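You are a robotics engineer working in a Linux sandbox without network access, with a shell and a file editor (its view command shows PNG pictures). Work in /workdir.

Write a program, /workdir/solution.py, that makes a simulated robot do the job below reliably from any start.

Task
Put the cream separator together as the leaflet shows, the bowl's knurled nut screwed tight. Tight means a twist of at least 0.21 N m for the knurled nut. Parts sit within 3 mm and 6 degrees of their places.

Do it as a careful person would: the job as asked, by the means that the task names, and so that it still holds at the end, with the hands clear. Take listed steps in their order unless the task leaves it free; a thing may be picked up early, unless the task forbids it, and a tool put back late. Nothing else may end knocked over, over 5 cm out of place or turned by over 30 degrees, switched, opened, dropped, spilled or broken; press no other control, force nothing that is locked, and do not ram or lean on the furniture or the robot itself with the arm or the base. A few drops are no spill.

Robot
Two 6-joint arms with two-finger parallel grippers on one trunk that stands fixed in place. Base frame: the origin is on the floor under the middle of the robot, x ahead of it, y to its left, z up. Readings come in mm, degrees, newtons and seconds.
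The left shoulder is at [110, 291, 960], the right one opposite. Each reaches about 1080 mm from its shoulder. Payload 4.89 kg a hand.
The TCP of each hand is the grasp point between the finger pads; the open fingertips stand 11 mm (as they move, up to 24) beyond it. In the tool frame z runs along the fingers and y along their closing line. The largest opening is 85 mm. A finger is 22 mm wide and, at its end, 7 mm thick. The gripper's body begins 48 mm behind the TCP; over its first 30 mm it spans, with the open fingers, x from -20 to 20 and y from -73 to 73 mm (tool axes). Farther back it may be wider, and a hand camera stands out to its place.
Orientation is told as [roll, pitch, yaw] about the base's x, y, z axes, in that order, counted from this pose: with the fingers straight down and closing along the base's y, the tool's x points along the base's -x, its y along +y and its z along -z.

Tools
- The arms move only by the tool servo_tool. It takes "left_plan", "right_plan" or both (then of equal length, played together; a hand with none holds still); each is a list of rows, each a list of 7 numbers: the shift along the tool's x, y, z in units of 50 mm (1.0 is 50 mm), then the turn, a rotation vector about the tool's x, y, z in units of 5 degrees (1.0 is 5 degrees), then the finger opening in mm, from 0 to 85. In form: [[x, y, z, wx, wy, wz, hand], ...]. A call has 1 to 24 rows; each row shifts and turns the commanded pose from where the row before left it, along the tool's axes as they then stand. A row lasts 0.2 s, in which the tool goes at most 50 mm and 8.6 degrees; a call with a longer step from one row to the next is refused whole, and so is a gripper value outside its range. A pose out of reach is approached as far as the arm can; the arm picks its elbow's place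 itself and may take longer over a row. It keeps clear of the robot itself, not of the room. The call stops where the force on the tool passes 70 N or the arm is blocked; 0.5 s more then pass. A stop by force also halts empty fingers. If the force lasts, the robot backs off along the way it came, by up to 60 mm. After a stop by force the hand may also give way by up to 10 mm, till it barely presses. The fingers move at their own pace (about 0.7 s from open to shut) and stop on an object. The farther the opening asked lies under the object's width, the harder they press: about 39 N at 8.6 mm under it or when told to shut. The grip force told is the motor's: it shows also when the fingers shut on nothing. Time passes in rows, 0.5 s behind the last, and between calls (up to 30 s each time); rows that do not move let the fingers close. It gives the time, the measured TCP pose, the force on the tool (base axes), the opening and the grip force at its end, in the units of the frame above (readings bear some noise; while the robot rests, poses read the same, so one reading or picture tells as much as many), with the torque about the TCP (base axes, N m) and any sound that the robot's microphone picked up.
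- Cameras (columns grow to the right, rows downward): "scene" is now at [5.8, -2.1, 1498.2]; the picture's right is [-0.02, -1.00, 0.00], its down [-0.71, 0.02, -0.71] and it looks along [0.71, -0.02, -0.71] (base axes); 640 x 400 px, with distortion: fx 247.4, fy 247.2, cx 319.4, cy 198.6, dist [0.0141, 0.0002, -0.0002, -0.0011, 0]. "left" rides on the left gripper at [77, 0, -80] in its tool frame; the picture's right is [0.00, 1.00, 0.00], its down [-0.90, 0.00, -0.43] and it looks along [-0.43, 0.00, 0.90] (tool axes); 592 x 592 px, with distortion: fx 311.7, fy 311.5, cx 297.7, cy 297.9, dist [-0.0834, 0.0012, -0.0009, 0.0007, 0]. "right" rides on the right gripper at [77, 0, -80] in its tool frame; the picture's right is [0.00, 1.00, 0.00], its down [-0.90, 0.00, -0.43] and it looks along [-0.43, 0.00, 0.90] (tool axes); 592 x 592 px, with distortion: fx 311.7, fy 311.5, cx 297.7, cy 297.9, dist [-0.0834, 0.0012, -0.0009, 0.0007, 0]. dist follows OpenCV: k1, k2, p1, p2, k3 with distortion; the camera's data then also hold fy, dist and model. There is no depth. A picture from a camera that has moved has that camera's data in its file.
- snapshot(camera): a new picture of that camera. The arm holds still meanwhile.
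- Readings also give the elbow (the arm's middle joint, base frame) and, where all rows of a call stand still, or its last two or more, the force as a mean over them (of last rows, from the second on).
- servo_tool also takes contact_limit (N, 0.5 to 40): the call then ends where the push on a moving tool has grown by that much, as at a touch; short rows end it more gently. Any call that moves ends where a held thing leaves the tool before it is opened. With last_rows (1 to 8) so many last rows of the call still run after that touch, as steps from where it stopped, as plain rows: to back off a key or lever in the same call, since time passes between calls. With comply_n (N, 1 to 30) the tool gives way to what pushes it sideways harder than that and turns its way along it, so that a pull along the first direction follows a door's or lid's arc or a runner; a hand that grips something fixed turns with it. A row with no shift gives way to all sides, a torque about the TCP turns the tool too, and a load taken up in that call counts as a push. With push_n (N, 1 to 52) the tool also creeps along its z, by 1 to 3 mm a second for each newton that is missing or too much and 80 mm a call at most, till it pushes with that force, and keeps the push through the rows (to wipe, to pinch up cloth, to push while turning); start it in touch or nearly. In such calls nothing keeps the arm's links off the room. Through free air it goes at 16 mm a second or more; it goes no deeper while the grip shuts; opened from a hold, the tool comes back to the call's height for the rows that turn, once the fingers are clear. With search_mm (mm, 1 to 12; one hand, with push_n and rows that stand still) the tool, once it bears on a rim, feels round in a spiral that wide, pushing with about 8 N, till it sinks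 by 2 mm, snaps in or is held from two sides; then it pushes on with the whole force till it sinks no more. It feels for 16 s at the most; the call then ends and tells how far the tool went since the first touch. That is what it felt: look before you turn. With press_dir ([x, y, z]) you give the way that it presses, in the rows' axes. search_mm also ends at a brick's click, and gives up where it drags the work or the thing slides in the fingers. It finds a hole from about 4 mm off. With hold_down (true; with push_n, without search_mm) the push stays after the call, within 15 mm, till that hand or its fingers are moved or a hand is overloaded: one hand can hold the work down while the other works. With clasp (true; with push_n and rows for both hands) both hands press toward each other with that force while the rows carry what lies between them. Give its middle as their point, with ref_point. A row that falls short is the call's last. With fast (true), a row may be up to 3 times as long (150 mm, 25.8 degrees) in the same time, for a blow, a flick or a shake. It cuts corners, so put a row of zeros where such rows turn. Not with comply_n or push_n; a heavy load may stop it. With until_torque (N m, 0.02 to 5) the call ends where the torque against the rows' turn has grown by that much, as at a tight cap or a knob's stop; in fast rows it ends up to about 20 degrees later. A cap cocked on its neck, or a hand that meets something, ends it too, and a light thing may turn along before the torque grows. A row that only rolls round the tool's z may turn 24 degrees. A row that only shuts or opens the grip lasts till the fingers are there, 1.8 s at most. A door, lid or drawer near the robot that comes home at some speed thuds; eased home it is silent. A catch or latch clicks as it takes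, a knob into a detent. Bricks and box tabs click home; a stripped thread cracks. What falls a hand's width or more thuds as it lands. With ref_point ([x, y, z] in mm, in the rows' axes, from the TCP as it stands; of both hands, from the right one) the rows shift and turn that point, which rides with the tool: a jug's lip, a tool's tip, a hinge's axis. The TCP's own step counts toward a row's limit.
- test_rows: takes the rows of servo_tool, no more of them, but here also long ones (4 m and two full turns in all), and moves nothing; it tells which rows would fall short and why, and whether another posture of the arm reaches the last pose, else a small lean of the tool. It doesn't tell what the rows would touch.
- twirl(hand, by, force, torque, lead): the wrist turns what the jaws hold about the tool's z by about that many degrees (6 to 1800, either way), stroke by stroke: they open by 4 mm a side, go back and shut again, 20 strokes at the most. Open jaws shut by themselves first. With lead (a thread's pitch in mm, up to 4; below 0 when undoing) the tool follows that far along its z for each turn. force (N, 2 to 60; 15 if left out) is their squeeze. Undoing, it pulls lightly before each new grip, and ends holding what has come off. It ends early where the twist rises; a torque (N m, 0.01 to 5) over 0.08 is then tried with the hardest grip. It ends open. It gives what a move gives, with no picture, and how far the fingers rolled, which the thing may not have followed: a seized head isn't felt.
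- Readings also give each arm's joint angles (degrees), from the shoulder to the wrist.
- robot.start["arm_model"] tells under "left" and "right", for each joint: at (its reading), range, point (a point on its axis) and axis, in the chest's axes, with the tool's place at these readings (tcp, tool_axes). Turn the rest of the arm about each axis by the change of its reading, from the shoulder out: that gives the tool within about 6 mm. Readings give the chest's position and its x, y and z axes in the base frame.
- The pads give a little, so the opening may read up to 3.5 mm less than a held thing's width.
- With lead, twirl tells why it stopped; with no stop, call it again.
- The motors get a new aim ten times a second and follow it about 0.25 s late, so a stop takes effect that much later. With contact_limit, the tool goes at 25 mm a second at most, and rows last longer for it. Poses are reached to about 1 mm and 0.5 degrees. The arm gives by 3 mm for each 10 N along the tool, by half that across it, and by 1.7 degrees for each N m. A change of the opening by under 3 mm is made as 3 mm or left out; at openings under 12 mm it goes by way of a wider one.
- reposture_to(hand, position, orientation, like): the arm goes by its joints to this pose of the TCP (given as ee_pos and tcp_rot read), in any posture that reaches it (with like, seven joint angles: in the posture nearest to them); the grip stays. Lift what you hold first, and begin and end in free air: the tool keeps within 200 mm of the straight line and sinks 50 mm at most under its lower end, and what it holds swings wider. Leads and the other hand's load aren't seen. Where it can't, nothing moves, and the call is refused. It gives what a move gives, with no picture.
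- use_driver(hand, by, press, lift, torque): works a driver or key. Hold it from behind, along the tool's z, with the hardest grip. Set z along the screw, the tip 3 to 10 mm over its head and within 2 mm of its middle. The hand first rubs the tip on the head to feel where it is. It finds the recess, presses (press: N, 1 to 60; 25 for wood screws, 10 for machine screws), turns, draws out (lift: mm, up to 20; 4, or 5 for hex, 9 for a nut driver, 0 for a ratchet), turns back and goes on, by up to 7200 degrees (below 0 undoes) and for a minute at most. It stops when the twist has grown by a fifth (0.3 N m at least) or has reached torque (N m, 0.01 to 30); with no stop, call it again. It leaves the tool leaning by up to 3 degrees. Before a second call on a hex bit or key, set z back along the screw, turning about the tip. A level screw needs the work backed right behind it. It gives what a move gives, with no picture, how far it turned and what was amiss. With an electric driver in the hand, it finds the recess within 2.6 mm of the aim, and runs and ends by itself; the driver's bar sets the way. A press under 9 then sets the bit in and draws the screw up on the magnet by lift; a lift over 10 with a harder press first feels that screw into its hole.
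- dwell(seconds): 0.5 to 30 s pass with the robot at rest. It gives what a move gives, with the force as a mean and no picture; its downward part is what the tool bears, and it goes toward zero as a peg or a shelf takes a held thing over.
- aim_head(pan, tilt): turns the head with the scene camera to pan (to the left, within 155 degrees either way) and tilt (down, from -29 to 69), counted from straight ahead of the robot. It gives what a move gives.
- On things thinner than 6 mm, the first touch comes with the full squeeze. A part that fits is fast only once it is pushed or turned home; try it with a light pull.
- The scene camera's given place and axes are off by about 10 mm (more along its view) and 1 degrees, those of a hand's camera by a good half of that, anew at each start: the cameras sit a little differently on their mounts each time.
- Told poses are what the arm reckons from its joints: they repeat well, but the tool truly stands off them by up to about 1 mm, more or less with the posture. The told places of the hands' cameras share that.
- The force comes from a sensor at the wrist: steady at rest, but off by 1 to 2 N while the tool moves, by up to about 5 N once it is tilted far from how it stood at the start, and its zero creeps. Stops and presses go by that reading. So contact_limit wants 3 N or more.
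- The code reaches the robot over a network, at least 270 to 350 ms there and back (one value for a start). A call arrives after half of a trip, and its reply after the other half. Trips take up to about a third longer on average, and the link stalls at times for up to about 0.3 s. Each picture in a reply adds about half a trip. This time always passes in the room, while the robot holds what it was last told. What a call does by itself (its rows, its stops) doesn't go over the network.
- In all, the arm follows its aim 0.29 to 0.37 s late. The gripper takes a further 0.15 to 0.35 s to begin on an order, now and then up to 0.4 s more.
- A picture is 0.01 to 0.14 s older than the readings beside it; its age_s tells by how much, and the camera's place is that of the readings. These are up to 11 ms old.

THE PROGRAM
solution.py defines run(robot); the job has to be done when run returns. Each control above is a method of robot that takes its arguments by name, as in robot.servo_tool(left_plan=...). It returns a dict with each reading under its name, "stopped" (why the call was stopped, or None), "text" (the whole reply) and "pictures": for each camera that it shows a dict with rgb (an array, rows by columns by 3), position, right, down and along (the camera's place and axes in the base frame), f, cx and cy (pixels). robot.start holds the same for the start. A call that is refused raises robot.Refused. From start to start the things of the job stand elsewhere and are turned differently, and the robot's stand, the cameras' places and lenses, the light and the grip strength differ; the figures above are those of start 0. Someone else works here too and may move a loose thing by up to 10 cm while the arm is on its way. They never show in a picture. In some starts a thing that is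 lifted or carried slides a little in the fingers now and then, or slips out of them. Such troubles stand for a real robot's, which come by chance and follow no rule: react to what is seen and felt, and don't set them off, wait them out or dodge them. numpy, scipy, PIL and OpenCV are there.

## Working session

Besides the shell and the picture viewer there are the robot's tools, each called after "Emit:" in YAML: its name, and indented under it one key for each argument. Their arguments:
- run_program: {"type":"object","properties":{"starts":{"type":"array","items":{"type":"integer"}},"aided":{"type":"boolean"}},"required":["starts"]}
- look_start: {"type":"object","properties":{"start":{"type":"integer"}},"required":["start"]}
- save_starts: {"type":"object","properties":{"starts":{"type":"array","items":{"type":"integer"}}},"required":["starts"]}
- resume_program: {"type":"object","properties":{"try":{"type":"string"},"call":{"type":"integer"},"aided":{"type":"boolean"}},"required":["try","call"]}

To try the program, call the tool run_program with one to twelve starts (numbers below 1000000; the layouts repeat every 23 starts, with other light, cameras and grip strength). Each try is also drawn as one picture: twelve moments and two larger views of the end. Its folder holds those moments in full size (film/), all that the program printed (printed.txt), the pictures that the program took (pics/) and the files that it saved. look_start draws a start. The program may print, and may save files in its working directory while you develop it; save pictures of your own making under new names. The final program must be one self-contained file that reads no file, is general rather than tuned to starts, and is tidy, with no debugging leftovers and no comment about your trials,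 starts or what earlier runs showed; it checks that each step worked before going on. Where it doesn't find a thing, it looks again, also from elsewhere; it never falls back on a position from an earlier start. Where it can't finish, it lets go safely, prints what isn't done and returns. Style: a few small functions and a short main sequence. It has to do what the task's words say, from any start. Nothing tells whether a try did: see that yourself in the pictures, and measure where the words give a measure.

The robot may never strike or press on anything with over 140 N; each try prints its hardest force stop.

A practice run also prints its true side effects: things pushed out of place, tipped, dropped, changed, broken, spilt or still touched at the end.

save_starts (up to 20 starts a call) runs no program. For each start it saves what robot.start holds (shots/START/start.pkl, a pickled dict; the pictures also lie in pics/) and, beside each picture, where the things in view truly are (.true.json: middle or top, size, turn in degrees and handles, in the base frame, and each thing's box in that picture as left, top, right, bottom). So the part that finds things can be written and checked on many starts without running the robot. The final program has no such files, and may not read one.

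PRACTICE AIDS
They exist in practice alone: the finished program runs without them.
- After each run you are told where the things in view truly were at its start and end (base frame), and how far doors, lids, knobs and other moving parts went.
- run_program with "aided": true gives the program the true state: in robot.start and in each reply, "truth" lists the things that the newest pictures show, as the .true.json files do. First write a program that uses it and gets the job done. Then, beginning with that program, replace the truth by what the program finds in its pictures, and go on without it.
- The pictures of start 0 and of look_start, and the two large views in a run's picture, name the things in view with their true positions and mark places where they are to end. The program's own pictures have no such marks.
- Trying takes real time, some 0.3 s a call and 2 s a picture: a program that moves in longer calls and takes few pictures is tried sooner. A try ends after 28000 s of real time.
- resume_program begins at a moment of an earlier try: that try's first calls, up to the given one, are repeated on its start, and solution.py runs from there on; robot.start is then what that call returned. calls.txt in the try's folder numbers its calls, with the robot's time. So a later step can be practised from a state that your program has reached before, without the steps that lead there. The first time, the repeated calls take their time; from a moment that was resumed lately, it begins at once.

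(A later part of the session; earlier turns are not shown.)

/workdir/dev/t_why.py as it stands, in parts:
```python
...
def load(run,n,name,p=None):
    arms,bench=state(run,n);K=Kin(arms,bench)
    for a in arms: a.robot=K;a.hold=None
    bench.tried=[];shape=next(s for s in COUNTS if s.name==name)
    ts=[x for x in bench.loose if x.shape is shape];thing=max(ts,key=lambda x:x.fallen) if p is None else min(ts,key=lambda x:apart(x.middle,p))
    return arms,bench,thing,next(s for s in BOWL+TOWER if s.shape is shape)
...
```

```bash
cd /workdir && for s in 30 31 29; do sed -n 2,200p runs/025_start$s/log.txt | grep -E "^\[array" | cut -c1-200;  grep -E "^(put|sits|  guide|plan|hold|  pipe) (skim|cream|float|milk|tap|housing)" runs/025_start$s/log.txt | tail -52 | cut -c1-150; echo; done 2>&1 | head -130
```

```text
[array([-2.47, -3.63,  1.44, -0.42,  0.53, -0.18]), array([-2.56, -2.31, -6.42, -0.11,  0.23, -0.26])] -0.2032441184874756
  pipe skim milk spout -94.4 by 0.6 0.48
hold skim milk spout [-0.31 -1.76  0.33] [0.29 0.39 1.15] 0.9 1.0 0.56
hold skim milk spout [-0.27 -0.09 -0.79] [-0.07  0.32 -0.  ] 0.89 1.0 0.56
  guide housing [0.26 0.47 0.  ] 0.91 0.35
put skim milk spout [799.22  49.11 816.55] over seat -0.7 short -4 [-0.7  1.5  0.1]
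sits skim milk spout [-1.01  0.05  0.43] [0.01 0.   0.  ] 0.93 0.96 0.93
  pipe skim milk spout 89.8 by 0.3 0.85
plan cream spout right 0 42.21052258684607 [ 0.  0. -0.] -> 49.7967558815125 [0. 0. 0.] [798.7   49.15 873.1 ] 0 cost 3 4.8
  pipe cream spout -97.8 by -0.2 0.31
hold cream spout [-1.5   0.9   0.56] [ 0.45  0.03 -0.55] 0.66 0.87 0.59
hold cream spout [-0.4   0.19  0.01] [ 0.15  0.38 -0.02] 0.71 0.87 0.6
  guide skim milk spout [-0.07  0.12  0.  ] 0.92 0.42
put cream spout [799.43  49.7  874.49] over seat 1.3 short -4 [-0.9  0.7  0.7]
sits cream spout [ 0.52 -0.36  0.54] [ 0.02  0.07 -0.  ] 0.83 0.96 0.91
  pipe skim milk spout 90.1 by -0.1 0.9
  pipe cream spout -90.2 by -1.0 0.8
plan float chamber right 0 -7.105427357601002e-15 [ 0. -6.  0.] -> 29.79675588151254 [-0. -6. -0.] [799.22  48.79 916.  ] 0 cost 6 59.2
hold float chamber [-0.19  0.54  0.12] [ 0.09  0.51 -0.01] 0.74 1.0 0.6
hold float chamber [0.21 0.22 0.21] [ 0.09 -0.21  0.9 ] 0.72 1.0 0.6
  guide cream spout [ 0.46  0.2  -0.  ] 0.93 0.2
put float chamber [799.61  48.9  916.13] over seat 0.1 short -4 [-0.6  0.9  0.6]
sits float chamber [-0.23 -0.1   0.11] [-0.08  0.2  -0.  ] 0.91 1.0 1.0
plan float left 0 -19.999999999999996 [0. 0. 0.] -> -30.203244118487447 [ 0.  0. -0.] [798.99  48.69 927.  ] 0 cost 0 12.8
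hold float [-0.24  0.2   0.15] [0.3  0.55 0.  ] 0.67 0.5 0.59
hold float [ 0.03  0.08 -0.71] [ 0.7   0.98 -0.  ] 0.64 0.5 0.59
  guide float chamber [-0.12 -0.49  0.  ] 0.81 0.7
put float [799.54  48.52 927.15] over seat 0.1 short -4 [-0.2 -0.9  1.2]
sits float [-0.27  0.3   1.3 ] [ 0.6  -0.29 -0.  ] 0.69 1.0 0.74
plan milk tank right 0 90.00000000000003 [-13.   0.  -0.] -> 59.7967558815125 [-13.  -0.   0.] [798.99  48.69 951.  ] 0 cost 13 7.5
hold milk tank [-1.63 -2.68 -1.35] [ 0.95  0.37 -3.99] 0.91 1.0 0.58
hold milk tank [-0.26  0.25 -0.08] [0.04 0.11 0.05] 0.91 1.0 0.58
  guide float chamber [-0.47  0.03 -0.  ] 0.88 0.11
put milk tank [799.6   49.18 950.95] over seat -1.3 short -4 [-1.4  0.7 -1.8]
sits milk tank [0.13 0.17 0.01] [-0.05  0.01  0.32] 0.94 1.0 0.92
plan tap peg left 89 180.0 [-0. 35. -0.] -> -0.2032441184874898 [  0.   -54.41   0.  ] [799.12  48.86 967.  ] 0 cost 25 37.4
hold tap peg [ 0.11 -0.3   0.1 ] [ 0.02 -0.44 -0.19] 0.97 0.62 0.88
plan tap peg left 89 -9.32615880388547 [ -0. -20.  -0.] -> -2.3554253534285863e-06 [  0. -20.   0.] [909.99 520.   746.06] 89 cost 20 11.5
hold tap peg [-0.3  -0.27 -3.41] [ 0.24  1.97 -0.28] 0.87 0.32 0.67
hold tap peg [-0.03 -0.1  -0.86] [ 0.    0.47 -0.02] 0.9 0.38 0.65
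plan tap peg left 89 180.0 [-0. 35. -0.] -> -0.2032441184874898 [  0.   -54.41   0.  ] [799.12  48.86 967.  ] 0 cost 40 37.4
hold tap peg [ 0.26 -0.78  0.04] [-0.08 -0.56 -0.25] 0.97 0.7 0.88
hold tap peg [ 2.63 -0.69 -0.65] [-0.34 -1.29 -0.01] 0.93 0.68 0.88
  guide milk tank [-0.97 -0.45 -0.  ] 0.72 0.97
put tap peg [798.14  48.19 987.55] over seat 20.5 short -4 [-0.5 -1.1  1. ]
hold tap peg [-0.42 -0.14  0.18] [-0.07  0.18  0.  ] 0.93 0.65 0.88
  guide milk tank [-0.89 -0.33  0.  ] 0.7 0.95
put tap peg [795.04  48.22 967.01] over seat 0.0 short -4 [-0.7 -1.2  2.9]
sits tap peg [-0.17 -0.95 -0.36] [-0.33 -0.01 -0.39] 0.71 0.6 1.0
  pipe skim milk spout 90.0 by -0.4 0.81
  pipe cream spout -91.2 by 5.1 0.77
  pipe skim milk spout 89.6 by -0.3 0.83
  pipe cream spout -86.1 by -4.7 0.76

[array([  4.36, -10.28,   2.67,  -0.03,   0.44,  -0.18]), array([ 4.69,  2.38, -0.58, -0.48, -0.07, -0.23])] -0.41344340970118765
  guide housing [-0.27  0.59  0.  ] 0.86 0.77
  guide housing [-0.33  0.46 -0.  ] 0.86 0.76
  guide housing [-0.22  0.56  0.  ] 0.88 0.77
  guide housing [-0.2   0.74  0.  ] 0.86 0.7
  guide housing [-0.27  0.46  0.  ] 0.87 0.77
  guide housing [ 0.41 -0.25  0.  ] 0.86 0.68
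plan tap peg left 89 109.47616560430484 [ -0. -10.  -0.] -> 30.000002080532823 [ -0. -10.   0.] [895.26 415.   746.06] 89 cost 13 11.5
hold tap peg [-0.18 -0.09  0.79] [ 0.08  0.55 -0.43] 0.77 0.65 0.7
hold tap peg [-0.21  0.08  1.26] [ 0.43 -0.69  0.19] 0.81 0.55 0.7
plan skim milk spout right 0 -158.9173422644744 [ 0.  0. -0.] -> 29.586556590298827 [0. 0. 0.] [ 749.78 -100.1   817.2 ] 0 cost 11 4.5
  pipe skim milk spout -98.9 by 1.3 0.74
hold skim milk spout [ 1.27 -0.2   0.1 ] [ 0.2   0.06 -0.77] 0.81 1.0 0.45
hold skim milk spout [-0.2   0.   -0.67] [ 0.11  0.22 -0.03] 0.83 1.0 0.45
  guide housing [ 0.08 -0.45  0.  ] 0.88 0.34
put skim milk spout [750.45 -99.63 816.73] over seat -0.7 short -4 [-0.2  0.1 -0.4]
sits skim milk spout [0.42 0.77 0.35] [-0.04 -0.03  0.02] 0.92 0.91 0.94
  pipe skim milk spout 89.6 by -0.5 0.95
plan cream spout right 0 -26.936220427289168 [ 0.  0. -0.] -> 39.58655659029883 [ 0.  0. -0.] [750.2  -99.33 873.1 ] 0 cost 3 4.8
  pipe cream spout -156.9 by -0.6 0.75
hold cream spout [-1.01 -0.65  0.89] [-0.46 -0.14  0.59] 0.62 0.86 0.49
hold cream spout [-0.   -0.34  0.4 ] [-0.14  0.2   0.42] 0.71 0.93 0.49
  guide skim milk spout [-0.01  0.34  0.  ] 0.72 0.39
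put cream spout [750.27 -99.36 874.5 ] over seat 1.4 short -4 [-0.1  0.  -0.2]
sits cream spout [-0.05  0.16  0.38] [ 0.1   0.1  -0.01] 0.82 1.0 0.86
  pipe skim milk spout 89.1 by -0.2 0.87
  pipe cream spout -90.4 by -0.5 0.84
plan float chamber right 0 -9.999999999999996 [ 0.  0. -0.] -> 29.586556590298812 [0. 0. 0.] [750.15 -99.17 916.  ] 0 cost 1 59.2
hold float chamber [0.21 0.13 0.06] [0.05 0.19 0.  ] 0.86 1.0 0.6
hold float chamber [-0.19  0.15 -0.06] [0.02 0.08 0.  ] 0.91 1.0 0.6
  guide cream spout [0.16 0.35 0.  ] 0.93 0.07
put float chamber [750.17 -99.8  915.9 ] over seat -0.1 short -4 [-0.1  0.1 -0.1]
sits float chamber [ 0.3  -0.76  0.09] [-0.03  0.04  0.  ] 0.92 1.0 1.0
plan float right 0 29.999999999999986 [0. 0. 0.] -> 29.586556590298816 [ 0.  0. -0.] [750.44 -99.93 927.  ] 0 cost 1 12.8
hold float [-0.12  0.13 -0.43] [-0.82  1.35  0.01] 0.73 0.25 0.6
hold float [ 3.12  1.74 -3.04] [  9.64 -16.5    0.01] 0.52 1.0 0.61
  guide float chamber [ 0.18 -0.    0.  ] 0.91 0.7
put float [750.57 -99.71 928.66] over seat 1.7 short -4 [-1.2  0.2  0.2]
sits float [ 0.02  1.2  -0.61] [-0.18 -0.2  -0.01] 0.78 1.0 1.0
plan milk tank right 0 -30.000000000000018 [13. -0. -0.] -> 19.58655659029878 [13.  0.  0.] [750.44 -99.93 951.  ] 0 cost 1 7.5
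hold milk tank [-0.6  -0.74 -1.01] [-0.4   0.27  0.06] 0.88 1.0 0.51
hold milk tank [0.38 0.17 0.12] [-0.   -0.13 -0.13] 0.85 1.0 0.51
  guide float chamber [1.17 0.53 0.  ] 0.92 0.11
put milk tank [750.45 -99.21 951.2 ] over seat 0.1 short -4 [ 0.7  0.8 -2.1]
sits milk tank [0.17 0.31 0.45] [-0.    0.14  0.21] 0.88 1.0 0.88
plan tap peg left 89 -150.0 [ 0. 35.  0.] -> -0.41344340970118765 [  0.   -54.41   0.  ] [750.61 -99.62 967.  ] 0 cost 24 37.4
hold tap peg [ 0.21 -1.18  0.34] [ 0.37 -0.85 -0.41] 0.89 0.68 0.88
hold tap peg [-0.07  0.7  -0.55] [ 0.25 -0.05  0.09] 0.93 0.68 0.88
  guide milk tank [-0.53  0.66 -0.  ] 0.73 0.96
put tap peg [750.25 -98.55 966.74] over seat -0.2 short -4 [ 2.5  1.4 -0.5]
sits tap peg [-0.11  1.08 -0.32] [ 0.12  0.12 -0.76] 0.73 0.62 1.0
  pipe skim milk spout 88.9 by -0.1 0.94
  pipe cream spout -90.9 by 0.3 0.74

[array([ 0.47, -2.37,  6.81, -0.2 ,  0.88,  0.2 ]), array([-7.26,  3.06,  7.58, -0.27,  0.08, -0.1 ])] -0.48486083614767495
hold tap peg [0. 0. 0.] [0. 0. 0.] 0 0 0
hold tap peg [0. 0. 0.] [0. 0. 0.] 0 0 0
plan tap peg left 89 -74.24728825980989 [-0. 30.  0.] -> -30.000003110356154 [-0. 30.  0.] [704.74 495.   746.06] 89 cost 17 11.5
plan tap peg left 83 -74.77535520105494 [ 0. 25.  0.] -> -29.99999837688689 [ 0. 25.  0.] [705.47 494.57 745.64] 83 cost 15 11.5
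hold tap peg [0. 0. 0.] [0. 0. 0.] 0 0 0
hold tap peg [0. 0. 0.] [0. 0. 0.] 0 0 0
plan skim milk spout left 0 -57.28739333898986 [0. 0. 0.] -> 119.51513916385231 [ 0.  0. -0.] [750.12  -0.28 817.2 ] 0 cost 10 4.5
  pipe skim milk spout -87.3 by 0.5 0.9
hold skim milk spout [ 0.02 -0.69  0.21] [ 0.34 -0.34 -0.49] 0.77 1.0 0.46
hold skim milk spout [0.67 0.43 0.2 ] [ 0.3  -0.3   0.03] 0.76 1.0 0.47
  guide housing [0.58 0.1  0.  ] 0.89 0.35
put skim milk spout [748.98  -0.35 817.62] over seat 0.1 short -4 [-1.  -0.1  0.8]
sits skim milk spout [-0.37  0.22  0.11] [ 0.04 -0.14  0.  ] 0.94 0.96 0.95
  pipe skim milk spout 89.5 by 0.1 0.93
plan cream spout right 0 15.691055693710243 [0. 0. 0.] -> 29.51513916385231 [0. 0. 0.] [749.75  -0.07 873.1 ] 0 cost 1 4.8
  pipe cream spout -104.3 by -2.4 0.34
hold cream spout [-1.21  1.38  0.49] [ 0.54 -0.12 -0.74] 0.63 0.83 0.47
hold cream spout [-0.15  0.41  0.09] [0.02 0.02 0.04] 0.56 0.91 0.47
  guide skim milk spout [-0.7   0.42 -0.  ] 0.87 0.39
put cream spout [749.56  -0.06 874.2 ] over seat 1.0 short -4 [ 0.3  0.9 -0.3]
sits cream spout [ 0.1  -0.47 -0.14] [-0.1   0.02 -0.  ] 0.82 0.91 0.9
```

```bash
cd /workdir && cat src/30_vision.py | sed -n 1,240p; sed -n '/^def calibrate/,$p' src/30_vision.py
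```

```text
# ---------------------------------------------------------------- seeing

def fingertip(opening):
    """How far the fingertips stand beyond the TCP at this opening."""
    return np.sqrt(57.15 ** 2 - (opening / 2 - 5.5) ** 2) - 32.85


def mount_pose(mount):
    return Pose(mount[:3], turn(mount[3:]))


def alignment(field, normals):
    """1 where an edge of the picture has this normal, -1 where it runs across."""
    nx, ny = normals[..., 0], normals[..., 1]
    return field[..., 0] * (nx * nx - ny * ny) + field[..., 1] * 2 * nx * ny


class View:
    """A picture of a hand's camera, with colours told relative to the table's green."""

    def __init__(self, picture, arm):
        self.arm, self.tool, self.opening = arm, arm.pose, arm.width
        self.told = Pose(arm.pose.apply(CAMERA_IN_TOOL),
                         np.array([picture[k] for k in ("right", "down", "along")], float).T)
        self.focal = np.array([picture["f"], picture["fy"]])
        self.centre = np.array([picture["cx"], picture["cy"]])
        self.dist = np.array(picture["dist"], float)
        self.size = np.array(picture["rgb"].shape[1::-1])
        smooth = cv2.GaussianBlur(picture["rgb"].astype(np.float32), (0, 0), 0.8) + 4
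        tint = np.log(smooth[..., [0, 2]] / smooth[..., 1:2])
        if arm.green is None:
            table = (tint < -0.04).all(2) & (smooth[..., 1] > 40)
            arm.green = np.median(tint[table], 0), np.median(smooth[table, 1])
        tint -= arm.green[0]
        self.labels = np.argmin([((tint - colour) ** 2).sum(2) for colour in TINTS], 0).astype(np.uint8)
        light = smooth.max(2)
        around = cv2.morphologyEx(light, cv2.MORPH_CLOSE, np.ones((21, 21)))
        self.dark = light < np.minimum(0.62 * around, 0.75 * arm.green[1])
        self.image = smooth * np.float32(95 / arm.green[1])
        gx, gy = (cv2.Sobel(20 * np.sqrt(self.image), -1, *order, scale=1 / 8) for order in ((1, 0), (0, 1)))
        field = np.dstack([(gx * gx - gy * gy).sum(2), 2 * (gx * gy).sum(2)])
        self.field = cv2.GaussianBlur(field / (np.linalg.norm(field, axis=2, keepdims=True) + 25), (0, 0), 0.8)

    def mask(self, colour):
        return self.dark if colour == BLACK else self.labels == colour

    @property
    def eye(self):
        return self.told @ mount_pose(self.arm.mount)

    def project(self, points, eye=None):
        local = (eye or self.eye).inverse().apply(points)
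        flat = (local[..., :2] / np.maximum(local[..., 2:], 1.0)).clip(-1.6, 1.6)
        x, y = flat[..., 0], flat[..., 1]
        k1, k2, p1, p2, k3 = self.dist
        r2 = x * x + y * y
        gain = 1 + r2 * (k1 + r2 * (k2 + r2 * k3))
        return self.centre + self.focal * np.stack([x * gain + 2 * p1 * x * y + p2 * (r2 + 2 * x * x),
                                                    y * gain + 2 * p2 * x * y + p1 * (r2 + 2 * y * y)], -1)

    def on_plane(self, pixels, z):
        matrix = np.array([[self.focal[0], 0, self.centre[0]], [0, self.focal[1], self.centre[1]], [0, 0, 1]])
        flat = cv2.undistortPoints(np.array(pixels, float).reshape(-1, 1, 2), matrix, self.dist)[:, 0]
        rays = np.c_[flat, np.ones(len(flat))] @ self.eye.R.T
        return self.eye.p + rays * (z - self.eye.p[2]) / np.minimum(rays[:, 2:], -1e-3)

    def at(self, image, pixels):
        spots = np.round(pixels).astype(int).clip(0, self.size - 1)
        return image[spots[..., 1], spots[..., 0]]

    def shows(self, points):
        """Which points lie in the picture and not behind the gripper."""
        pixels = self.project(points)
        seen = ((pixels > 4) & (pixels < self.size - 5)).all(-1)
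        eye, local = (self.tool.inverse().apply(p) for p in (self.eye.p, points))
        half, tip = self.opening / 2, fingertip(self.opening) + 1
        boxes = np.array([[(-13, half - 1, -30), (13, half + 14, tip)], [(-20, half / 2, -50), (20, 75, -24)],
                          [(-20, 0, -150), (20, 75, -42)]])
        for corners in np.r_[boxes, boxes * [1, -1, 1]]:
            with np.errstate(divide="ignore", invalid="ignore"):
                a, b = ((corner - eye) / (local - eye) for corner in corners)
            enter, leave = np.minimum(a, b).max(-1), np.maximum(a, b).min(-1)
            seen &= ~((enter < leave) & (enter < 1) & (leave > 0))
        return seen

    def covered(self, things, margin=3):
        """The mask of what these parts cover."""
        mask = np.zeros(self.size[::-1], np.uint8)
        for shape, pose in things:
            lumps = [np.vstack([circle(max(r + margin, 0), z, 24) for r, z in shape.section])]
            if shape in PIPES:
                ring = circle(max(12 + margin, 0), 0, 12)[:, ::-1]
                lumps.append(np.vstack([PIPES[shape][0] + ring - [10, 0, 0], PIPES[shape][-1] + ring + [10, 0, 0]]))
            for lump in lumps:
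                cv2.fillConvexPoly(mask, cv2.convexHull(self.project(pose.apply(lump)).astype(np.int32)), 1)
        return mask > 0

    def normals(self, points, tangents):
        pixels = self.project(points)
        along = unit(self.project(points + 0.2 * tangents) - pixels)
        return pixels, np.stack([along[..., 1], -along[..., 0]], -1)

    def edges(self, pixels, normals, window):
        """Offset along each normal to the best edge within the window, and that edge's strength."""
        offsets = np.arange(-np.ceil(window) - 1, np.ceil(window) + 1.1, 0.5)
        across = normals[:, ::-1] * [-1, 1]
        lines = [((pixels + k * across)[:, None] + offsets[:, None] * normals[:, None]).astype(np.float32)
                 for k in (-1.5, 0, 1.5)]
        profile = sum(cv2.remap(self.image, line, None, cv2.INTER_CUBIC) for line in lines) / 3
        slope = np.linalg.norm(profile[:, 2:] - profile[:, :-2], axis=2)
        before, here, after, offsets = slope[:, :-2], slope[:, 1:-1], slope[:, 2:], offsets[2:-2]
        peaks = here * (here >= before) * (here >= after)
        best = np.arange(len(pixels)), (np.sqrt(peaks) * np.exp(-(offsets / window) ** 2)).argmax(1)
        bend = np.minimum(before[best] - 2 * here[best] + after[best], -1e-6)
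        return offsets[best[1]] + (0.25 * (before[best] - after[best]) / bend).clip(-0.5, 0.5), peaks[best]


def visible(view, shape, pose, points, screens=()):
    """Which of a part's own points show; screens are other (shape, pose) pairs in the way."""
    world = pose.apply(points)
    seen = view.shows(world)
    for other, place in ((shape, pose), *screens):
        local, eye = (place.inverse().apply(p) for p in (world, view.eye.p))
        if other is not shape or place is not pose:
            ahead = np.linalg.norm(local, axis=1, keepdims=True) - other.radius - other.height / 2
            local = local + unit(eye - local) * np.maximum(ahead, 0)
        seen &= ~other.hides(local, eye)
    return seen


@dataclass
class Trace:
    """Edges in a view that go with points of a part."""
    view: View
    points: np.ndarray
    pixels: np.ndarray
    normals: np.ndarray
    weights: np.ndarray

    def errors(self, pose, eye=None):
        return ((self.view.project(pose.apply(self.points), eye) - self.pixels) * self.normals).sum(1)


def trace(view, shape, pose, window, screens=()):
    points, tangents = shape.outline(pose.inverse().apply(view.eye.p))
    seen = visible(view, shape, pose, points, screens)
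    if seen.sum() < 15:
        return None
    pixels, normals = view.normals(pose.apply(points[seen]), tangents[seen] @ pose.R.T)
    offsets, strength = view.edges(pixels, normals, window)
    return Trace(view, points[seen], pixels + offsets[:, None] * normals, normals, ((strength - 2) / 7).clip(0, 1))


@dataclass
class Sighting:
    pose: Pose
    match: float
    colour: float
    share: float

    @property
    def worth(self):
        return self.match * min(self.colour / 0.7, 1) * min(self.share / 0.6, 1)


def best_of(sightings):
    return max(sightings, key=lambda sighting: sighting.worth, default=None)


def appraise(found, shape, pose, screens):
    """The shares of a part's edges that are matched, of its faces that have its colour, and of it that shows."""
    view, eye = found.view, pose.inverse().apply(found.view.eye.p)
    aligned = alignment(unit(view.at(view.field, found.pixels)), found.normals) > 0.75
    hits = (np.abs(found.errors(pose)) < 0.9) * aligned * np.minimum(2 * found.weights, 1)
    patches = shape.patches[visible(view, shape, pose, shape.patches, screens)]
    colours = view.at(view.mask(shape.colour), view.project(pose.apply(patches)))
    bare = ~shape.hides(shape.outline(eye)[0], eye)
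    return hits.mean(), colours.sum() / max(len(colours), 4), len(hits) / max(bare.sum(), 1)


def fit(views, shape, start, shift=(5, 5, 0), tilt=(0, 0, 0), screens=(), windows=(4, 2.5, 1.5, 1.5), frame=None):
    """Fits a part's edges to the pictures; it may be off by so much along and about the axes of the frame."""
    def posed(change):
        return frame @ Pose(change[:3], turn(change[3:])) @ local

    def errors(change):
        return np.concatenate([found.errors(posed(change)) for found in traces])

    frame = frame or upright(*start.p)
    local, change = frame.inverse() @ start, np.zeros(6)
    prior = np.diag(1 / np.square(np.r_[shift, tilt] + 0.01))
    for window in windows:
        traces = [found for view in views if (found := trace(view, shape, posed(change), window, screens))]
        if not traces:
            return Sighting(start, 0, 0, 0)
        for _ in range(2):
            misses = errors(change)
            slopes = np.stack([(errors(change + d) - misses) * 100 for d in np.eye(6) / 100], 1)
            weighted = slopes.T * np.concatenate([found.weights for found in traces]) / (1 + (3 * misses / window) ** 2)
            change -= np.linalg.solve(weighted @ slopes + prior, weighted @ misses + prior @ change)
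    return Sighting(posed(change), *np.mean([appraise(found, shape, posed(change), screens) for found in traces], 0))


def hunt(view, shape, start, shift, tilt, screens=(), frame=None):
    """Like fit, for a part that may be far off: tries many poses by chance and narrows down on the likeliest."""
    frame = frame or upright(*start.p)
    seen = fit([view], shape, start, np.minimum(shift, 2), np.minimum(tilt, 3), screens, frame=frame)
    points, tangents = shape.outline(start.inverse().apply(view.eye.p))
    shown = np.flatnonzero(visible(view, shape, start, points, screens))
    if seen.match > 0.72 or len(shown) < 15:
        return seen
    local, shown = frame.inverse() @ start, shown[::len(shown) // 80 + 1]
    points, tangents = local.apply(points[shown]), tangents[shown] @ local.R.T
    chance, others = np.random.default_rng(0), []
    for reach in (0.3, 0.6, 1.0):
        changes = np.zeros((1, 6))
        for scale, blur in ((reach, 5), (0.3 * reach, 3), (0.1, 1.5), (0.03, 0.5)):
            changes = chance.choice(changes, 1500) + scale * np.r_[shift, tilt] * chance.standard_normal((1500, 6))
            turns = Rotation.from_rotvec(changes[:, 3:], degrees=True).as_matrix().transpose(0, 2, 1)
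            moved = frame.apply(points @ turns + changes[:, None, :3])
            pixels, normals = view.normals(moved, tangents @ turns @ frame.R.T)
            scores = alignment(view.at(cv2.GaussianBlur(view.field, (0, 0), blur), pixels), normals).mean(1)
            changes = changes[np.argsort(-scores)[:60]]
        others += [fit([view], shape, frame @ Pose(change[:3], turn(change[3:])) @ local,
                       np.minimum(shift, 2), np.minimum(tilt, 3), screens, frame=frame) for change in changes[:2]]
    other = best_of(others)
    return other if other.worth > seen.worth + 0.03 else seen


def edge_scores(view, shape, places):
    """How well the picture's edges run along those of the standing part, for many places at once."""
    pixels, normals = view.normals(places[:, None] + shape.points[::2], shape.tangents[::2])
    return alignment(view.at(view.field, pixels), normals).mean(1)


def lying_peg(head, bearing, on_edge):
    """The peg on the table with its head here and its tip toward the bearing."""
    rise = 19.3 if on_edge else 7.2
def calibrate(arm, sightings):
    """Finds how the camera sits on its mount from (view, shape, pose, key); one key is one standing part."""
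    keys = list({key: pose.p.copy() for _, _, pose, key in sightings}.items())
    index = {key: i for i, (key, _) in enumerate(keys)}
    values = np.r_[arm.mount, np.ravel([place[:2] for _, place in keys])]

    def standing(values, shape, key):
        return upright(*values[6 + 2 * index[key]:8 + 2 * index[key]], shape.rest)

    def residuals(values):
        errors = [t.errors(standing(values, shape, key), t.view.told @ mount_pose(values[:6])) * t.weights
                  for t, shape, key in traces if t]
        return np.r_[0.4 * np.arcsinh(np.concatenate(errors) / 0.4), values[:6] / [6, 6, 8, 0.5, 0.5, 0.5]]

    traces = [(trace(view, shape, pose, 2), shape, key) for view, shape, pose, key in sightings]
    for _ in range(2):
        values = least_squares(residuals, values, x_scale="jac", max_nfev=25).x
        arm.mount = values[:6]
        traces = [(trace(view, shape, standing(values, shape, key), 1.5), shape, key)
                  for view, shape, _, key in sightings]
    return values[6:8]
```

View /workdir/runs/026_start44/film.png

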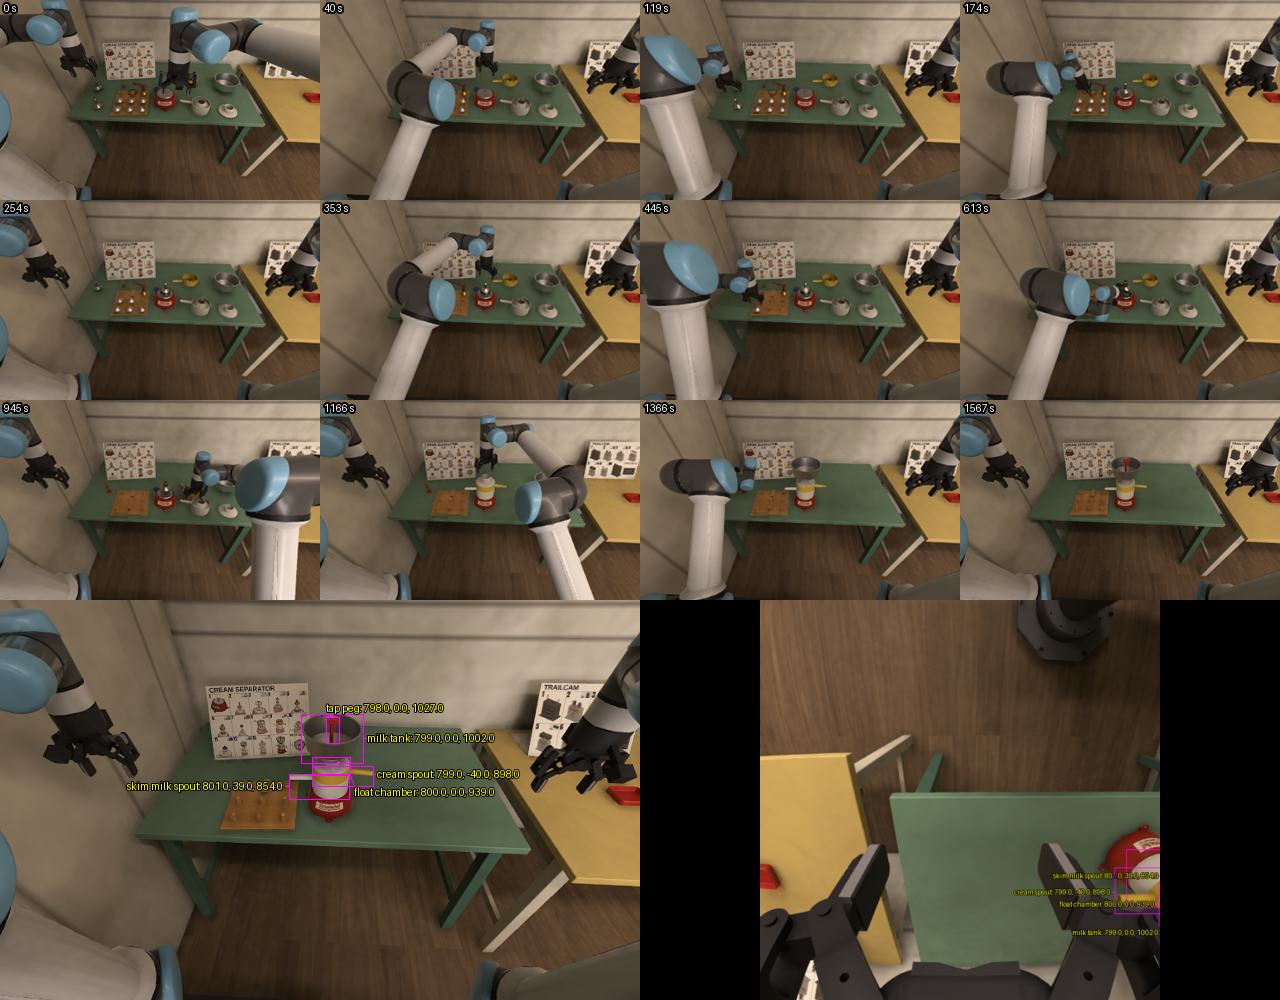

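```bash
cd /workdir && cat src/50_hands.py; cat runs/026_start44/pics/$(ls runs/026_start44/pics | grep json | tail -1)
```

```text
# ---------------------------------------------------------------- planning a move

@dataclass
class Grip:
    """The width between the pads, where they bear on a part and how far the fingertips reach past that place."""
    width: float
    height: float
    depth: float
    floor: float
    play: float
    offset: float = 0.0
    roll: float = 0.0
    press: float = 0.0

    def tool(self, yaw, lean, side=0):
        """The tool's pose in the part's frame, with the fingertips no lower than the floor."""
        axes = tool_axes(yaw, lean, -self.roll * side)
        tips = self.height * UP + side * self.offset * towards(yaw + 90) + self.depth * axes[:, 2]
        if self.press and lean:
            tips += 8 * towards(yaw)
        tool = Pose(tips - fingertip(self.width) * axes[:, 2], axes)
        return tool.shifted(max(self.floor - self.lowest(tool), 0) * UP)

    def lowest(self, tool):
        """The height of the lowest corner of the fingertips."""
        return tool.apply(fingertip(self.width) * UP)[2] - np.abs(tool.R[2, :2]) @ [11, self.width / 2 + 7]


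GRIPS = {BASE: Grip(17.6, 62, 14, 35, 20), SEAL: Grip(6, 2, 4.5, -8, 9, 31.8, 15), DISC: Grip(56, 1, 4, -8, 12),
         TOP_DISC: Grip(25, 26, 7, 18, 16), HOOD: Grip(34, 49, 8, 40, 18), NUT: Grip(31.6, 8, 6, 1.5, 14),
         SKIM: Grip(4.5, 55, 5, 45, 10, 60.3), CREAM: Grip(4.8, 42, 7, 28, 12, 60.3),
         CHAMBER: Grip(59.2, 32, 12, 14, 16), FLOAT: Grip(12.8, 25, 7, 17.5, 10),
         TANK: Grip(7.5, 88, 14, 62, 20, 84.6, 13)}
FLAT_GRIPS = {DISC: Grip(56, 1, 1, 3, 6, press=25), SEAL: Grip(6, 2, 1, 3, 10, 31.8, press=10)}
GIRTH_GRIPS = {shape: Grip(2 * shape.radius, height, 8, -np.inf, 15)
               for shape, height in {BASE: 5, DISC: 1, TOP_DISC: 1, HOOD: 11, NUT: 6, FLOAT: 6}.items()}
BOWL_GRIP, PIPE_GRIP = Grip(68, 12, 9, -5, 17), Grip(18.5, 0, 8, -8, 30)
CAMERA_BOX = np.array([(x, y, z) for x, z in ((58, -66), (71, -72), (85, -79), (98, -85), (105, -115))
                       for y in (-24, 0, 24)])
FLANGE, NUT_DOWN, CEILING = 850.0, 906.5, 1250.0
PITCH, TWIST = 1.5, 0.35


def hull(opening):
    """Points on the outside of the gripper, its camera and the wrist, in the tool's frame."""
    half, tip = opening / 2, fingertip(opening)
    corners = np.array([(11, half, tip), (11, half + 7, tip), (11, half + 9, tip - 20), (13, half + 14, tip - 38),
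                        (18, half / 2 + 48, -45), (20, half / 4 + 63, -72), (35, 38, -100), (42, 42, -230)])
    side = np.vstack([np.linspace(a, b, 3 + int(abs(a[2] - b[2]) / 15)) for a, b in zip(corners, corners[1:])])
    body = [side * [a, b, 1] for a, b in product((-1, 0, 1), (-1, 1))] + [side[-12:] * [a, 0, 1] for a in (-1, 1)]
    return np.vstack(body + [CAMERA_BOX, circle(50, -128, 12), list(product((-20, 0, 20), (-25, 0, 25), (-48,)))])


def peg_grasps(peg):
    """The lying peg is taken by its head or, to be laid elsewhere, by its shaft."""
    grips = [(along, Grip(11.5, 0, 4.5, 0, 9, roll=12)) for along in (25, 50, 75)]
    if not peg.fallen:
        grips.append((110, Grip(14.2 if abs(peg.pose.R[2, 0]) > 0.5 else 37.4, 2, 8, 0, 10)))
    for (along, grip), flip, lean, side in product(grips, (0, 180), range(-60, 46, 5), (-1, 0, 1)):
        place = peg.pose.apply(along * UP)
        if grip.roll or not side:
            tool = replace(grip, floor=TABLE + 1 - place[2]).tool(heading(peg.pose.R[:, 2]) + flip, lean, side)
            yield abs(lean) / 3 + 8 * abs(side), grip, tool.shifted(place)


def head_grasps(peg):
    """A peg that stands up is taken by its head."""
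    for yaw, lean in product(range(0, 360, 90), range(-50, 51, 10)):
        grip = Grip(37.4 if yaw % 180 else 14.2, 110, 8, 0, 10)
        yield abs(lean) / 5, grip, peg.pose @ grip.tool(yaw, lean)


def fallen_grasps(thing):
    """A fallen part is taken from any side, where it is usually held or round its widest place."""
    usual, ground = GRIPS[thing.shape], max(thing.skin[:, 2].min(), TABLE)
    ways = [(usual, lean) for lean in (range(-45, 46, 15) if usual.offset else range(-90, 91, 10))]
    if thing.shape in GIRTH_GRIPS:
        ways += [(GIRTH_GRIPS[thing.shape], lean) for lean in range(50, 311, 10)]
    for (grip, lean), side, yaw in product(ways, (-1, 1) if usual.offset else (0,), range(0, 360, 15)):
        tool = thing.pose @ grip.tool(yaw, lean, side)
        sunk = max(ground + 0.5 - grip.lowest(tool), 0)
        if sunk < min(grip.depth - 2, 5):
            cost = angle_between(tool.R[:, 2], -UP) / 3 + 40 * abs(tool.R[2, 1]) + 2 * sunk
            yield cost, grip, tool.shifted(sunk * UP)


def standing_grasps(thing):
    """A standing part is taken from above; a thin one that lies flat, with the very tips of the fingers."""
    flat = thing.shape in FLAT_GRIPS and thing.pose.p[2] < BOARD + 4
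    grip = (FLAT_GRIPS if flat else GRIPS)[thing.shape]
    leans = (0, 10, 20) if flat else (0, 6, 12, 18, 24, 30, 38, 45)
    for lean, side, yaw in product(leans, (-1, 1) if grip.offset else (0,), range(0, 360, 10)):
        yield lean * (4 if flat else 1), grip, thing.pose @ grip.tool(yaw, lean, side)


def grasps(thing):
    """Ways to take a thing, as (cost, grip, tool pose)."""
    if thing.shape is PEG:
        return peg_grasps(thing) if thing.tilt > 60 else head_grasps(thing)
    return fallen_grasps(thing) if thing.fallen else standing_grasps(thing)


@dataclass
class Plan:
    """How an arm is to take a thing and bring it to a goal; held is the thing's pose in the tool's frame."""
    arm: Arm
    thing: Thing
    grip: Grip
    held: Pose
    goal: Pose
    cost: float

    def tool(self, pose):
        return pose @ self.held.inverse()

    @property
    def carried(self):
        return Thing(self.thing.shape, self.arm.pose @ self.held)

    @property
    def gripped(self):
        return -3.5 < self.arm.width - self.grip.width < 3


def strain(arm, tool, rise):
    """How awkward a pose is for an arm; infinite where it cannot take it and rise from it."""
    if tool.R[2, 2] > -0.3 or tool.apply(CAMERA_BOX)[:, 2].min() < TABLE + 10 or tool.p[1] * arm.sign < -350:
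        return np.inf
    spare = arm.spare(tool.shifted(rise * UP))
    spare = min(spare, arm.spare(tool)) if spare > 3 else spare
    twist = abs(wrap(heading(tool.R[:, 1]) - 90 - arm.bearing(tool.p)))
    return max(20 - spare, 0) + twist / 15 if spare > 3 else np.inf


def crowding(arm, bench, tool, opening, but):
    """How near the hand and the arm come to other things; infinite where they would touch."""
    points = hull(opening)
    gap = min(bench.clearance(tool.apply(points), but), bench.clearance(arm.links(tool)) - 55,
              tool.apply(points[points[:, 2] < -30])[:, 2].min() - TABLE)
    return 2 * max(12 - gap, 0) if gap > 1.5 else np.inf


def rises_clear(arm, bench, tool, load, but):
    """Whether the hand gets past the tower when it rises from here, though the arm has to draw it in."""
    top = max(thing.skin[:, 2].max() for thing in bench.stack) + 80
    return all(bench.clearance(pose.apply(load), but) > 8 for pose in arm.column(tool, tool.p[2] + 60, top)
               if apart(pose.p, tool.p) > 3)


def hindrance(plan, bench, pose):
    """How much other things are in the way of a plan's hand when the thing has this pose."""
    tool, opening = plan.tool(pose), plan.grip.width + plan.grip.play
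    cost = crowding(plan.arm, bench, tool, opening, plan.thing)
    load = np.vstack([hull(opening), Thing(plan.thing.shape, plan.held).skin])
    return cost if cost < np.inf and rises_clear(plan.arm, bench, tool, load, plan.thing) else np.inf


def staleness(arm, bench, tool):
    """A way that was tried in vain counts against those like it."""
    return 15 * sum(other is arm and np.linalg.norm(turn_vector(axes.T @ tool.R)) < 25 for other, axes in bench.tried)


def plan_move(arms, bench, thing, goals, rise=45):
    """The easiest way to take a thing and to bring it down from rise mm above one of goals(grip, held)."""
    def ending(goal):
        askew = 0 if thing.shape is PEG else angle_between(goal.R[:, 2], UP)
        return replace(plan, goal=goal, cost=plan.cost + askew + strain(arm, plan.tool(goal), rise))

    lift = 45 if thing.middle[2] < TABLE + 70 else rise
    ways = [(cost + strain(arm, tool, lift), arm, grip, tool) for cost, grip, tool in grasps(thing) for arm in arms]
    best = Plan(None, thing, None, None, None, np.inf)
    for cost, arm, grip, tool in sorted(ways, key=lambda way: way[0]):
        if cost >= best.cost:
            break
        plan = Plan(arm, thing, grip, tool.inverse() @ thing.pose, None, cost + staleness(arm, bench, tool))
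        plans = sorted(map(ending, goals(grip, plan.held)), key=lambda some: some.cost)[:6]
        taking = hindrance(plan, bench, thing.pose) if plans and plans[0].cost < best.cost else np.inf
        for plan in plans:
            plan.cost += taking
            if plan.cost < best.cost and apart(plan.goal.p, bench.housing.pose.p) > 50:
                plan.cost += hindrance(plan, bench, plan.goal)
            best = plan if plan.cost < best.cost else best
    return best if best.arm else None


def plan_seating(arms, bench, thing, seat):
    """A plan that brings a thing to its seat, held from above and so that the camera sees it."""
    def goals(grip, held):
        least, most = (0.48, 0.83) if thing.shape is PEG else (-0.3, 0.72)
        fits = least < -held.R[0, 2] < most and held.R[2, 2] < 0 and not (thing.shape is PEG and grip.roll)
        return bench.goals(seat) if fits else []
    return plan_move(arms, bench, thing, goals, seat.entry + 12 - seat.height)


def resting_places(bench, thing):
    """Poses for a thing on free parts of the table, the roomiest and handiest first."""
    poses = []
    for x, y, yaw in product(range(640, 900, 40), range(-520, 560, 40), range(0, 360, 30)):
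        if thing.shape is PEG:
            pose = lying_peg(np.array([x, y]), yaw, abs(thing.pose.R[2, 0]) > 0.5)
        elif yaw == 0 or thing.shape in PIPES:
            pose = upright(x, y, TABLE, yaw)
        else:
            continue
        skin = Thing(thing.shape, pose).skin
        room = min(bench.clearance(skin), bench.lookup(bench.inland, skin).min(),
                   apart(pose.p, bench.housing.pose.p) - 170, *(apart(pose.p, place) - 90 for place in bench.used))
        if room > 15:
            poses.append((apart(pose.p, thing.pose.p) / 10 - min(room, 70 if thing.fallen else 45), pose))
    return [pose for _, pose in sorted(poses, key=lambda pair: pair[0])]


def lowered(shape, axes, gap):
    """The pose of a part in this attitude with its middle over the origin and its lowest point gap mm high."""
    tipped = Thing(shape, Pose(0 * UP, axes))
    return tipped.pose.shifted((gap - tipped.skin[:, 2].min()) * UP - tipped.middle * [1, 1, 0])


def ways_down(thing, place, held):
    """The poses in which a thing so held may be put down at a place: upright, or else askew, to fall upright."""
    shape, fingers, poses = thing.shape, held.R[2], []
    if shape is PEG:
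        return [place, place @ upright(0, 0, 0, 180)]
    tilts = {max(angle_between(fingers, -UP) - lean, 0) for lean in (range(30, 71, 10) if thing.fallen else (90,))}
    for tilt in (tilt for tilt in tilts if tilt < 0.8 * heading([0.42 * shape.height, shape.radius])):
        pose = lowered(shape, turn(tilt * unit(np.cross(fingers, -UP))), 8 * (tilt > 0))
        lift = max(12 - (pose @ held.inverse()).apply(CAMERA_BOX)[:, 2].min(), 0)
        yaws = range(0, 1 if shape in PIPES else 360, 20) if lift < 22 * (tilt > 0) + 1 else ()
        poses += [place @ upright(0, 0, lift, yaw) @ pose for yaw in yaws]
    return poses


def handy_places(arms, bench, thing, seat):
    """A few places, well apart, from which a thing at rest could be taken to its seat."""
    later, places = bench.ahead_of(seat) if seat in TOWER else bench, []
    for rank, place in enumerate(resting_places(bench, thing)[:400]):
        if len(places) < 12 and all(apart(place.p, other.p) > 80 for other in places):
            onward = plan_seating(arms, later, Thing(thing.shape, place), seat)
            if onward and onward.cost < 25 + rank / 4:
                places.append(place)
                yield place


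def plan_shift(arms, bench, thing, seat):
    """A plan that lays a thing where it can be taken for its seat; failing that, where it can be turned over."""
    def setting_down(room, thing, place):
        return plan_move(arms, room, thing, lambda grip, held: ways_down(thing, place, held))

    others, places = bench.without(thing), []
    for place in handy_places(arms, others, thing, seat):
        if plan := setting_down(bench, thing, place):
            return plan
        places.append(place)
    for place in places[:6] if thing.fallen else ():
        poses = [place @ upright(0, 0, 0, yaw) @ lowered(thing.shape, thing.pose.R, 1) for yaw in range(0, 360, 30)]
        plan = plan_move(arms, bench, thing, lambda grip, held: poses)
        if plan and setting_down(others, Thing(thing.shape, plan.goal), place):
            return plan
    return None


def plan_clearing(arms, bench, thing):
    """A plan that shifts the neighbour that keeps the hands from a thing."""
    def within_grasp(room):
        return plan_move(arms, room, thing, lambda grip, held: [thing.pose])

    near = [other for other in bench.loose if other is not thing and other.shape.rest == TABLE
            and apart(other.skin, thing.middle).min() < 150]
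    for other in [] if within_grasp(bench) else sorted(near, key=lambda other: apart(other.middle, thing.middle)):
        if within_grasp(bench.without(other)):
            return plan_shift(arms, bench, other, next(seat for seat in BOWL + TOWER if seat.shape is other.shape))
    return None


def strokes(arm, thing):
    """Strokes of the shut fingers through a thing's place: its shift, and the tool's poses from first to last."""
    offsets, ground = thing.skin - thing.middle, np.r_[thing.middle[:2], max(thing.skin[:, 2].min(), TABLE)]
    for lean, twist in product((0, 25, 45, 60), (-90, 0, 90)):
        tool = Pose(0 * UP, tool_axes(arm.bearing(ground), lean) @ turn(twist * UP))
        tool = (tool @ upright(0, 0, -fingertip(0))).shifted(ground + (2 + np.abs(tool.R[2, :2]) @ [11, 7]) * UP)
        for way, side in product(range(0, 360, 20), (-0.6, 0, 0.6)):
            along, across = towards(way), towards(way + 90)
            start = tool.shifted(side * (offsets @ across).max() * across)
            yield 40 * along, [start.shifted(reach * along) for reach in ((offsets @ along).min() - 17, 0, 20)]


def plan_nudge(arms, bench, thing):
    """The arm and the stroke that best push a thing out into the open."""
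    def scope(shift):
        skin = thing.skin + shift
        room = min(bench.clearance(skin, thing), bench.lookup(bench.inland, skin).min() - 20, 30)
        return 2 * room - abs(skin[:, 0].mean() - 760) / 3

    def effort(arm, stroke):
        return max(strain(arm, tool, 45) for tool in stroke) + staleness(arm, bench, stroke[0])

    ways = [(effort(arm, stroke) - scope(shift), arm, stroke) for arm in arms for shift, stroke in strokes(arm, thing)]
    least, best = np.inf, (None, None)
    for cost, arm, stroke in sorted(ways, key=lambda way: way[0]):
        if cost >= least:
            break
        cost += max(crowding(arm, bench, tool, 0, but) for tool, but in zip(stroke, (None, thing, thing))) / 2
        if cost < least and rises_clear(arm, bench, stroke[0], hull(0), thing):
            least, best = cost, (arm, stroke)
    return best
{"position": [799.8, -241.4, 1021.4], "right": [-1.0, 0.0073, 0.0067], "down": [0.01, 0.697, 0.717], "along": [0.0005, 0.717, -0.697], "f": 311.7, "cx": 297.7, "cy": 297.9, "fy": 311.5, "dist": [-0.0834, 0.0012, -0.0009, 0.0007, 0], "model": "radial", "age_s": 0.032}
```

```bash
cd /workdir && cat > dev/fin.py <<'EOF'
"""fin.py RUN first last : montage of the program's own pictures of a final-build run, with the tool's place."""
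import sys, glob, json, os, numpy as np
from PIL import Image, ImageDraw
run = glob.glob(f'/workdir/runs/{sys.argv[1]}*')[0]; a, b = map(int, sys.argv[2:4]); sc = float(sys.argv[4]) if len(sys.argv) > 4 else 0.6
fs = [f for f in sorted(glob.glob(run + '/pics/*.png')) if a <= int(os.path.basename(f)[:3]) <= b and 'scene' not in f]
w = int(592 * sc); cols = min(len(fs), 1800 // w); im = Image.new('RGB', (w * cols, w * -(-len(fs) // cols)))
for i, f in enumerate(fs):
    j = json.load(open(f[:-3] + 'json')); r, d, al = (np.array(j[k]) for k in ('right', 'down', 'along'))
    z = -0.43 * d + 0.9 * al; x = -0.9 * d - 0.43 * al; tcp = np.array(j['position']) - 77 * x + 80 * z
    t = Image.open(f).convert('RGB').resize((w, w)); ImageDraw.Draw(t).text((4, 4), os.path.basename(f)[:-4] + f' {tcp.round()}', fill='yellow'); im.paste(t, (w * (i % cols), w * (i // cols)))
    print(os.path.basename(f), tcp.round(), 'fingers', z.round(2), 'x', x.round(2))
im.save('/workdir/pics/m.png')
EOF
ls runs/026_start44/pics | grep png | tail -32 | tr '\n' ' '; python3 dev/fin.py 026_start44 540 625 0.5; awk 'NR>=485 && NR<=560' runs/026_start44/calls.txt | awk '{printf "%s:%s:%s ", $1,$2,substr($4,1,4)}'
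```

```text
503_right.png 509_right.png 512_right.png 520_right.png 524_left.png 529_right.png 533_left.png 537_left.png 542_left.png 545_left.png 555_left.png 557_left.png 567_left.png 569_left.png 571_left.png 574_right.png 576_right.png 578_right.png 583_left.png 585_left.png 595_left.png 597_left.png 599_left.png 602_right.png 604_right.png 606_right.png 611_left.png 616_left.png 621_left.png 629_left.png 632_left.png 636_right.png 542_left.png [867. 533. 795.] fingers [ 0.37  0.21 -0.9 ] x [-0.79 -0.44 -0.42]
545_left.png [876. 473. 796.] fingers [ 0.21  0.36 -0.91] x [-0.44 -0.8  -0.41]
555_left.png [877. 473. 807.] fingers [ 0.29  0.5  -0.81] x [0.41 0.71 0.58]
557_left.png [876. 472. 834.] fingers [ 0.25  0.43 -0.87] x [0.43 0.75 0.49]
567_left.png [ 659.  468. 1113.] fingers [-0.  0. -1.] x [-1. -0.  0.]
569_left.png [ 879.  428. 1113.] fingers [ 0.34 -0.   -0.94] x [-0.94  0.   -0.34]
571_left.png [ 789.  129. 1113.] fingers [ 0.09 -0.   -0.99] x [-0.99  0.   -0.09]
574_right.png [ 659. -410. 1113.] fingers [ 0. -0. -1.] x [-1.  0. -0.]
576_right.png [ 878. -370. 1113.] fingers [ 0.34  0.   -0.94] x [-0.94  0.   -0.34]
578_right.png [ 788.  -71. 1113.] fingers [ 0.09 -0.   -0.99] x [-0.99 -0.   -0.09]
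583_left.png [877. 471. 807.] fingers [ 0.29  0.5  -0.82] x [0.41 0.7  0.57]
585_left.png [876. 472. 834.] fingers [ 0.25  0.43 -0.86] x [0.44 0.74 0.5 ]
595_left.png [ 645.  454. 1113.] fingers [-0. -0. -1.] x [-1. -0.  0.]
597_left.png [ 864.  414. 1113.] fingers [ 0.34  0.   -0.94] x [-0.94  0.01 -0.34]
599_left.png [ 775.  115. 1114.] fingers [ 0.09 -0.   -0.99] x [-0.99 -0.   -0.09]
602_right.png [ 645. -425. 1114.] fingers [-0.  0. -1.] x [-1.  0.  0.]
604_right.png [ 864. -385. 1114.] fingers [ 0.34  0.   -0.94] x [-0.94 -0.   -0.34]
606_right.png [ 774.  -85. 1113.] fingers [ 0.09  0.   -0.99] x [-0.99  0.   -0.09]
611_left.png [874. 468. 804.] fingers [ 0.41  0.71 -0.57] x [0.29 0.49 0.82]
616_left.png [874. 467. 793.] fingers [ 0.41  0.71 -0.57] x [0.29 0.49 0.82]
621_left.png [ 7.840e+02 -1.000e+00  1.122e+03] fingers [ 0.56 -0.   -0.82] x [-0.82  0.01 -0.56]
485:1327.1:snap 486:1329.9:serv 487:1333.3:serv 488:1335.2:serv 489:1337.6:serv 490:1337.9:snap 491:1341.4:serv 492:1344.4:serv 493:1344.7:snap 494:1350.3:serv 495:1352.3:serv 496:1354.0:serv 497:1356.0:serv 498:1357.6:serv 499:1364.0:serv 500:1365.9:serv 501:1367.9:serv 502:1368.2:snap 503:1370.8:serv 504:1371.2:snap 505:1374.0:serv 506:1378.2:serv 507:1381.7:serv 508:1384.3:serv 509:1385.8:serv 510:1391.8:serv 511:1393.3:serv 512:1394.9:serv 513:1397.2:serv 514:1397.6:snap 515:1400.2:serv 516:1400.6:snap 517:1403.6:serv 518:1404.0:snap 519:1408.0:serv 520:1410.3:serv 521:1410.7:snap 522:1413.3:serv 523:1413.6:snap 524:1416.8:serv 525:1417.1:snap 526:1421.3:serv 527:1429.7:serv 528:1432.8:serv 529:1434.7:serv 530:1435.0:snap 531:1437.6:serv 532:1438.0:snap 533:1440.8:serv 534:1444.9:serv 535:1448.4:serv 536:1450.6:serv 537:1452.1:serv 538:1457.9:serv 539:1459.4:serv 540:1461.6:serv 541:1461.9:snap 542:1464.5:serv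 543:1464.9:snap 544:1467.9:serv 545:1468.2:snap 546:1472.2:serv 547:1474.5:serv 548:1474.8:snap 549:1477.6:serv 550:1478.0:snap 551:1481.0:serv 552:1481.3:snap 553:1485.3:serv 554:1493.3:serv 555:1496.9:serv 556:1499.1:serv 557:1499.4:snap 558:1501.9:serv 559:1505.4:serv 560:1507.5:serv 
```

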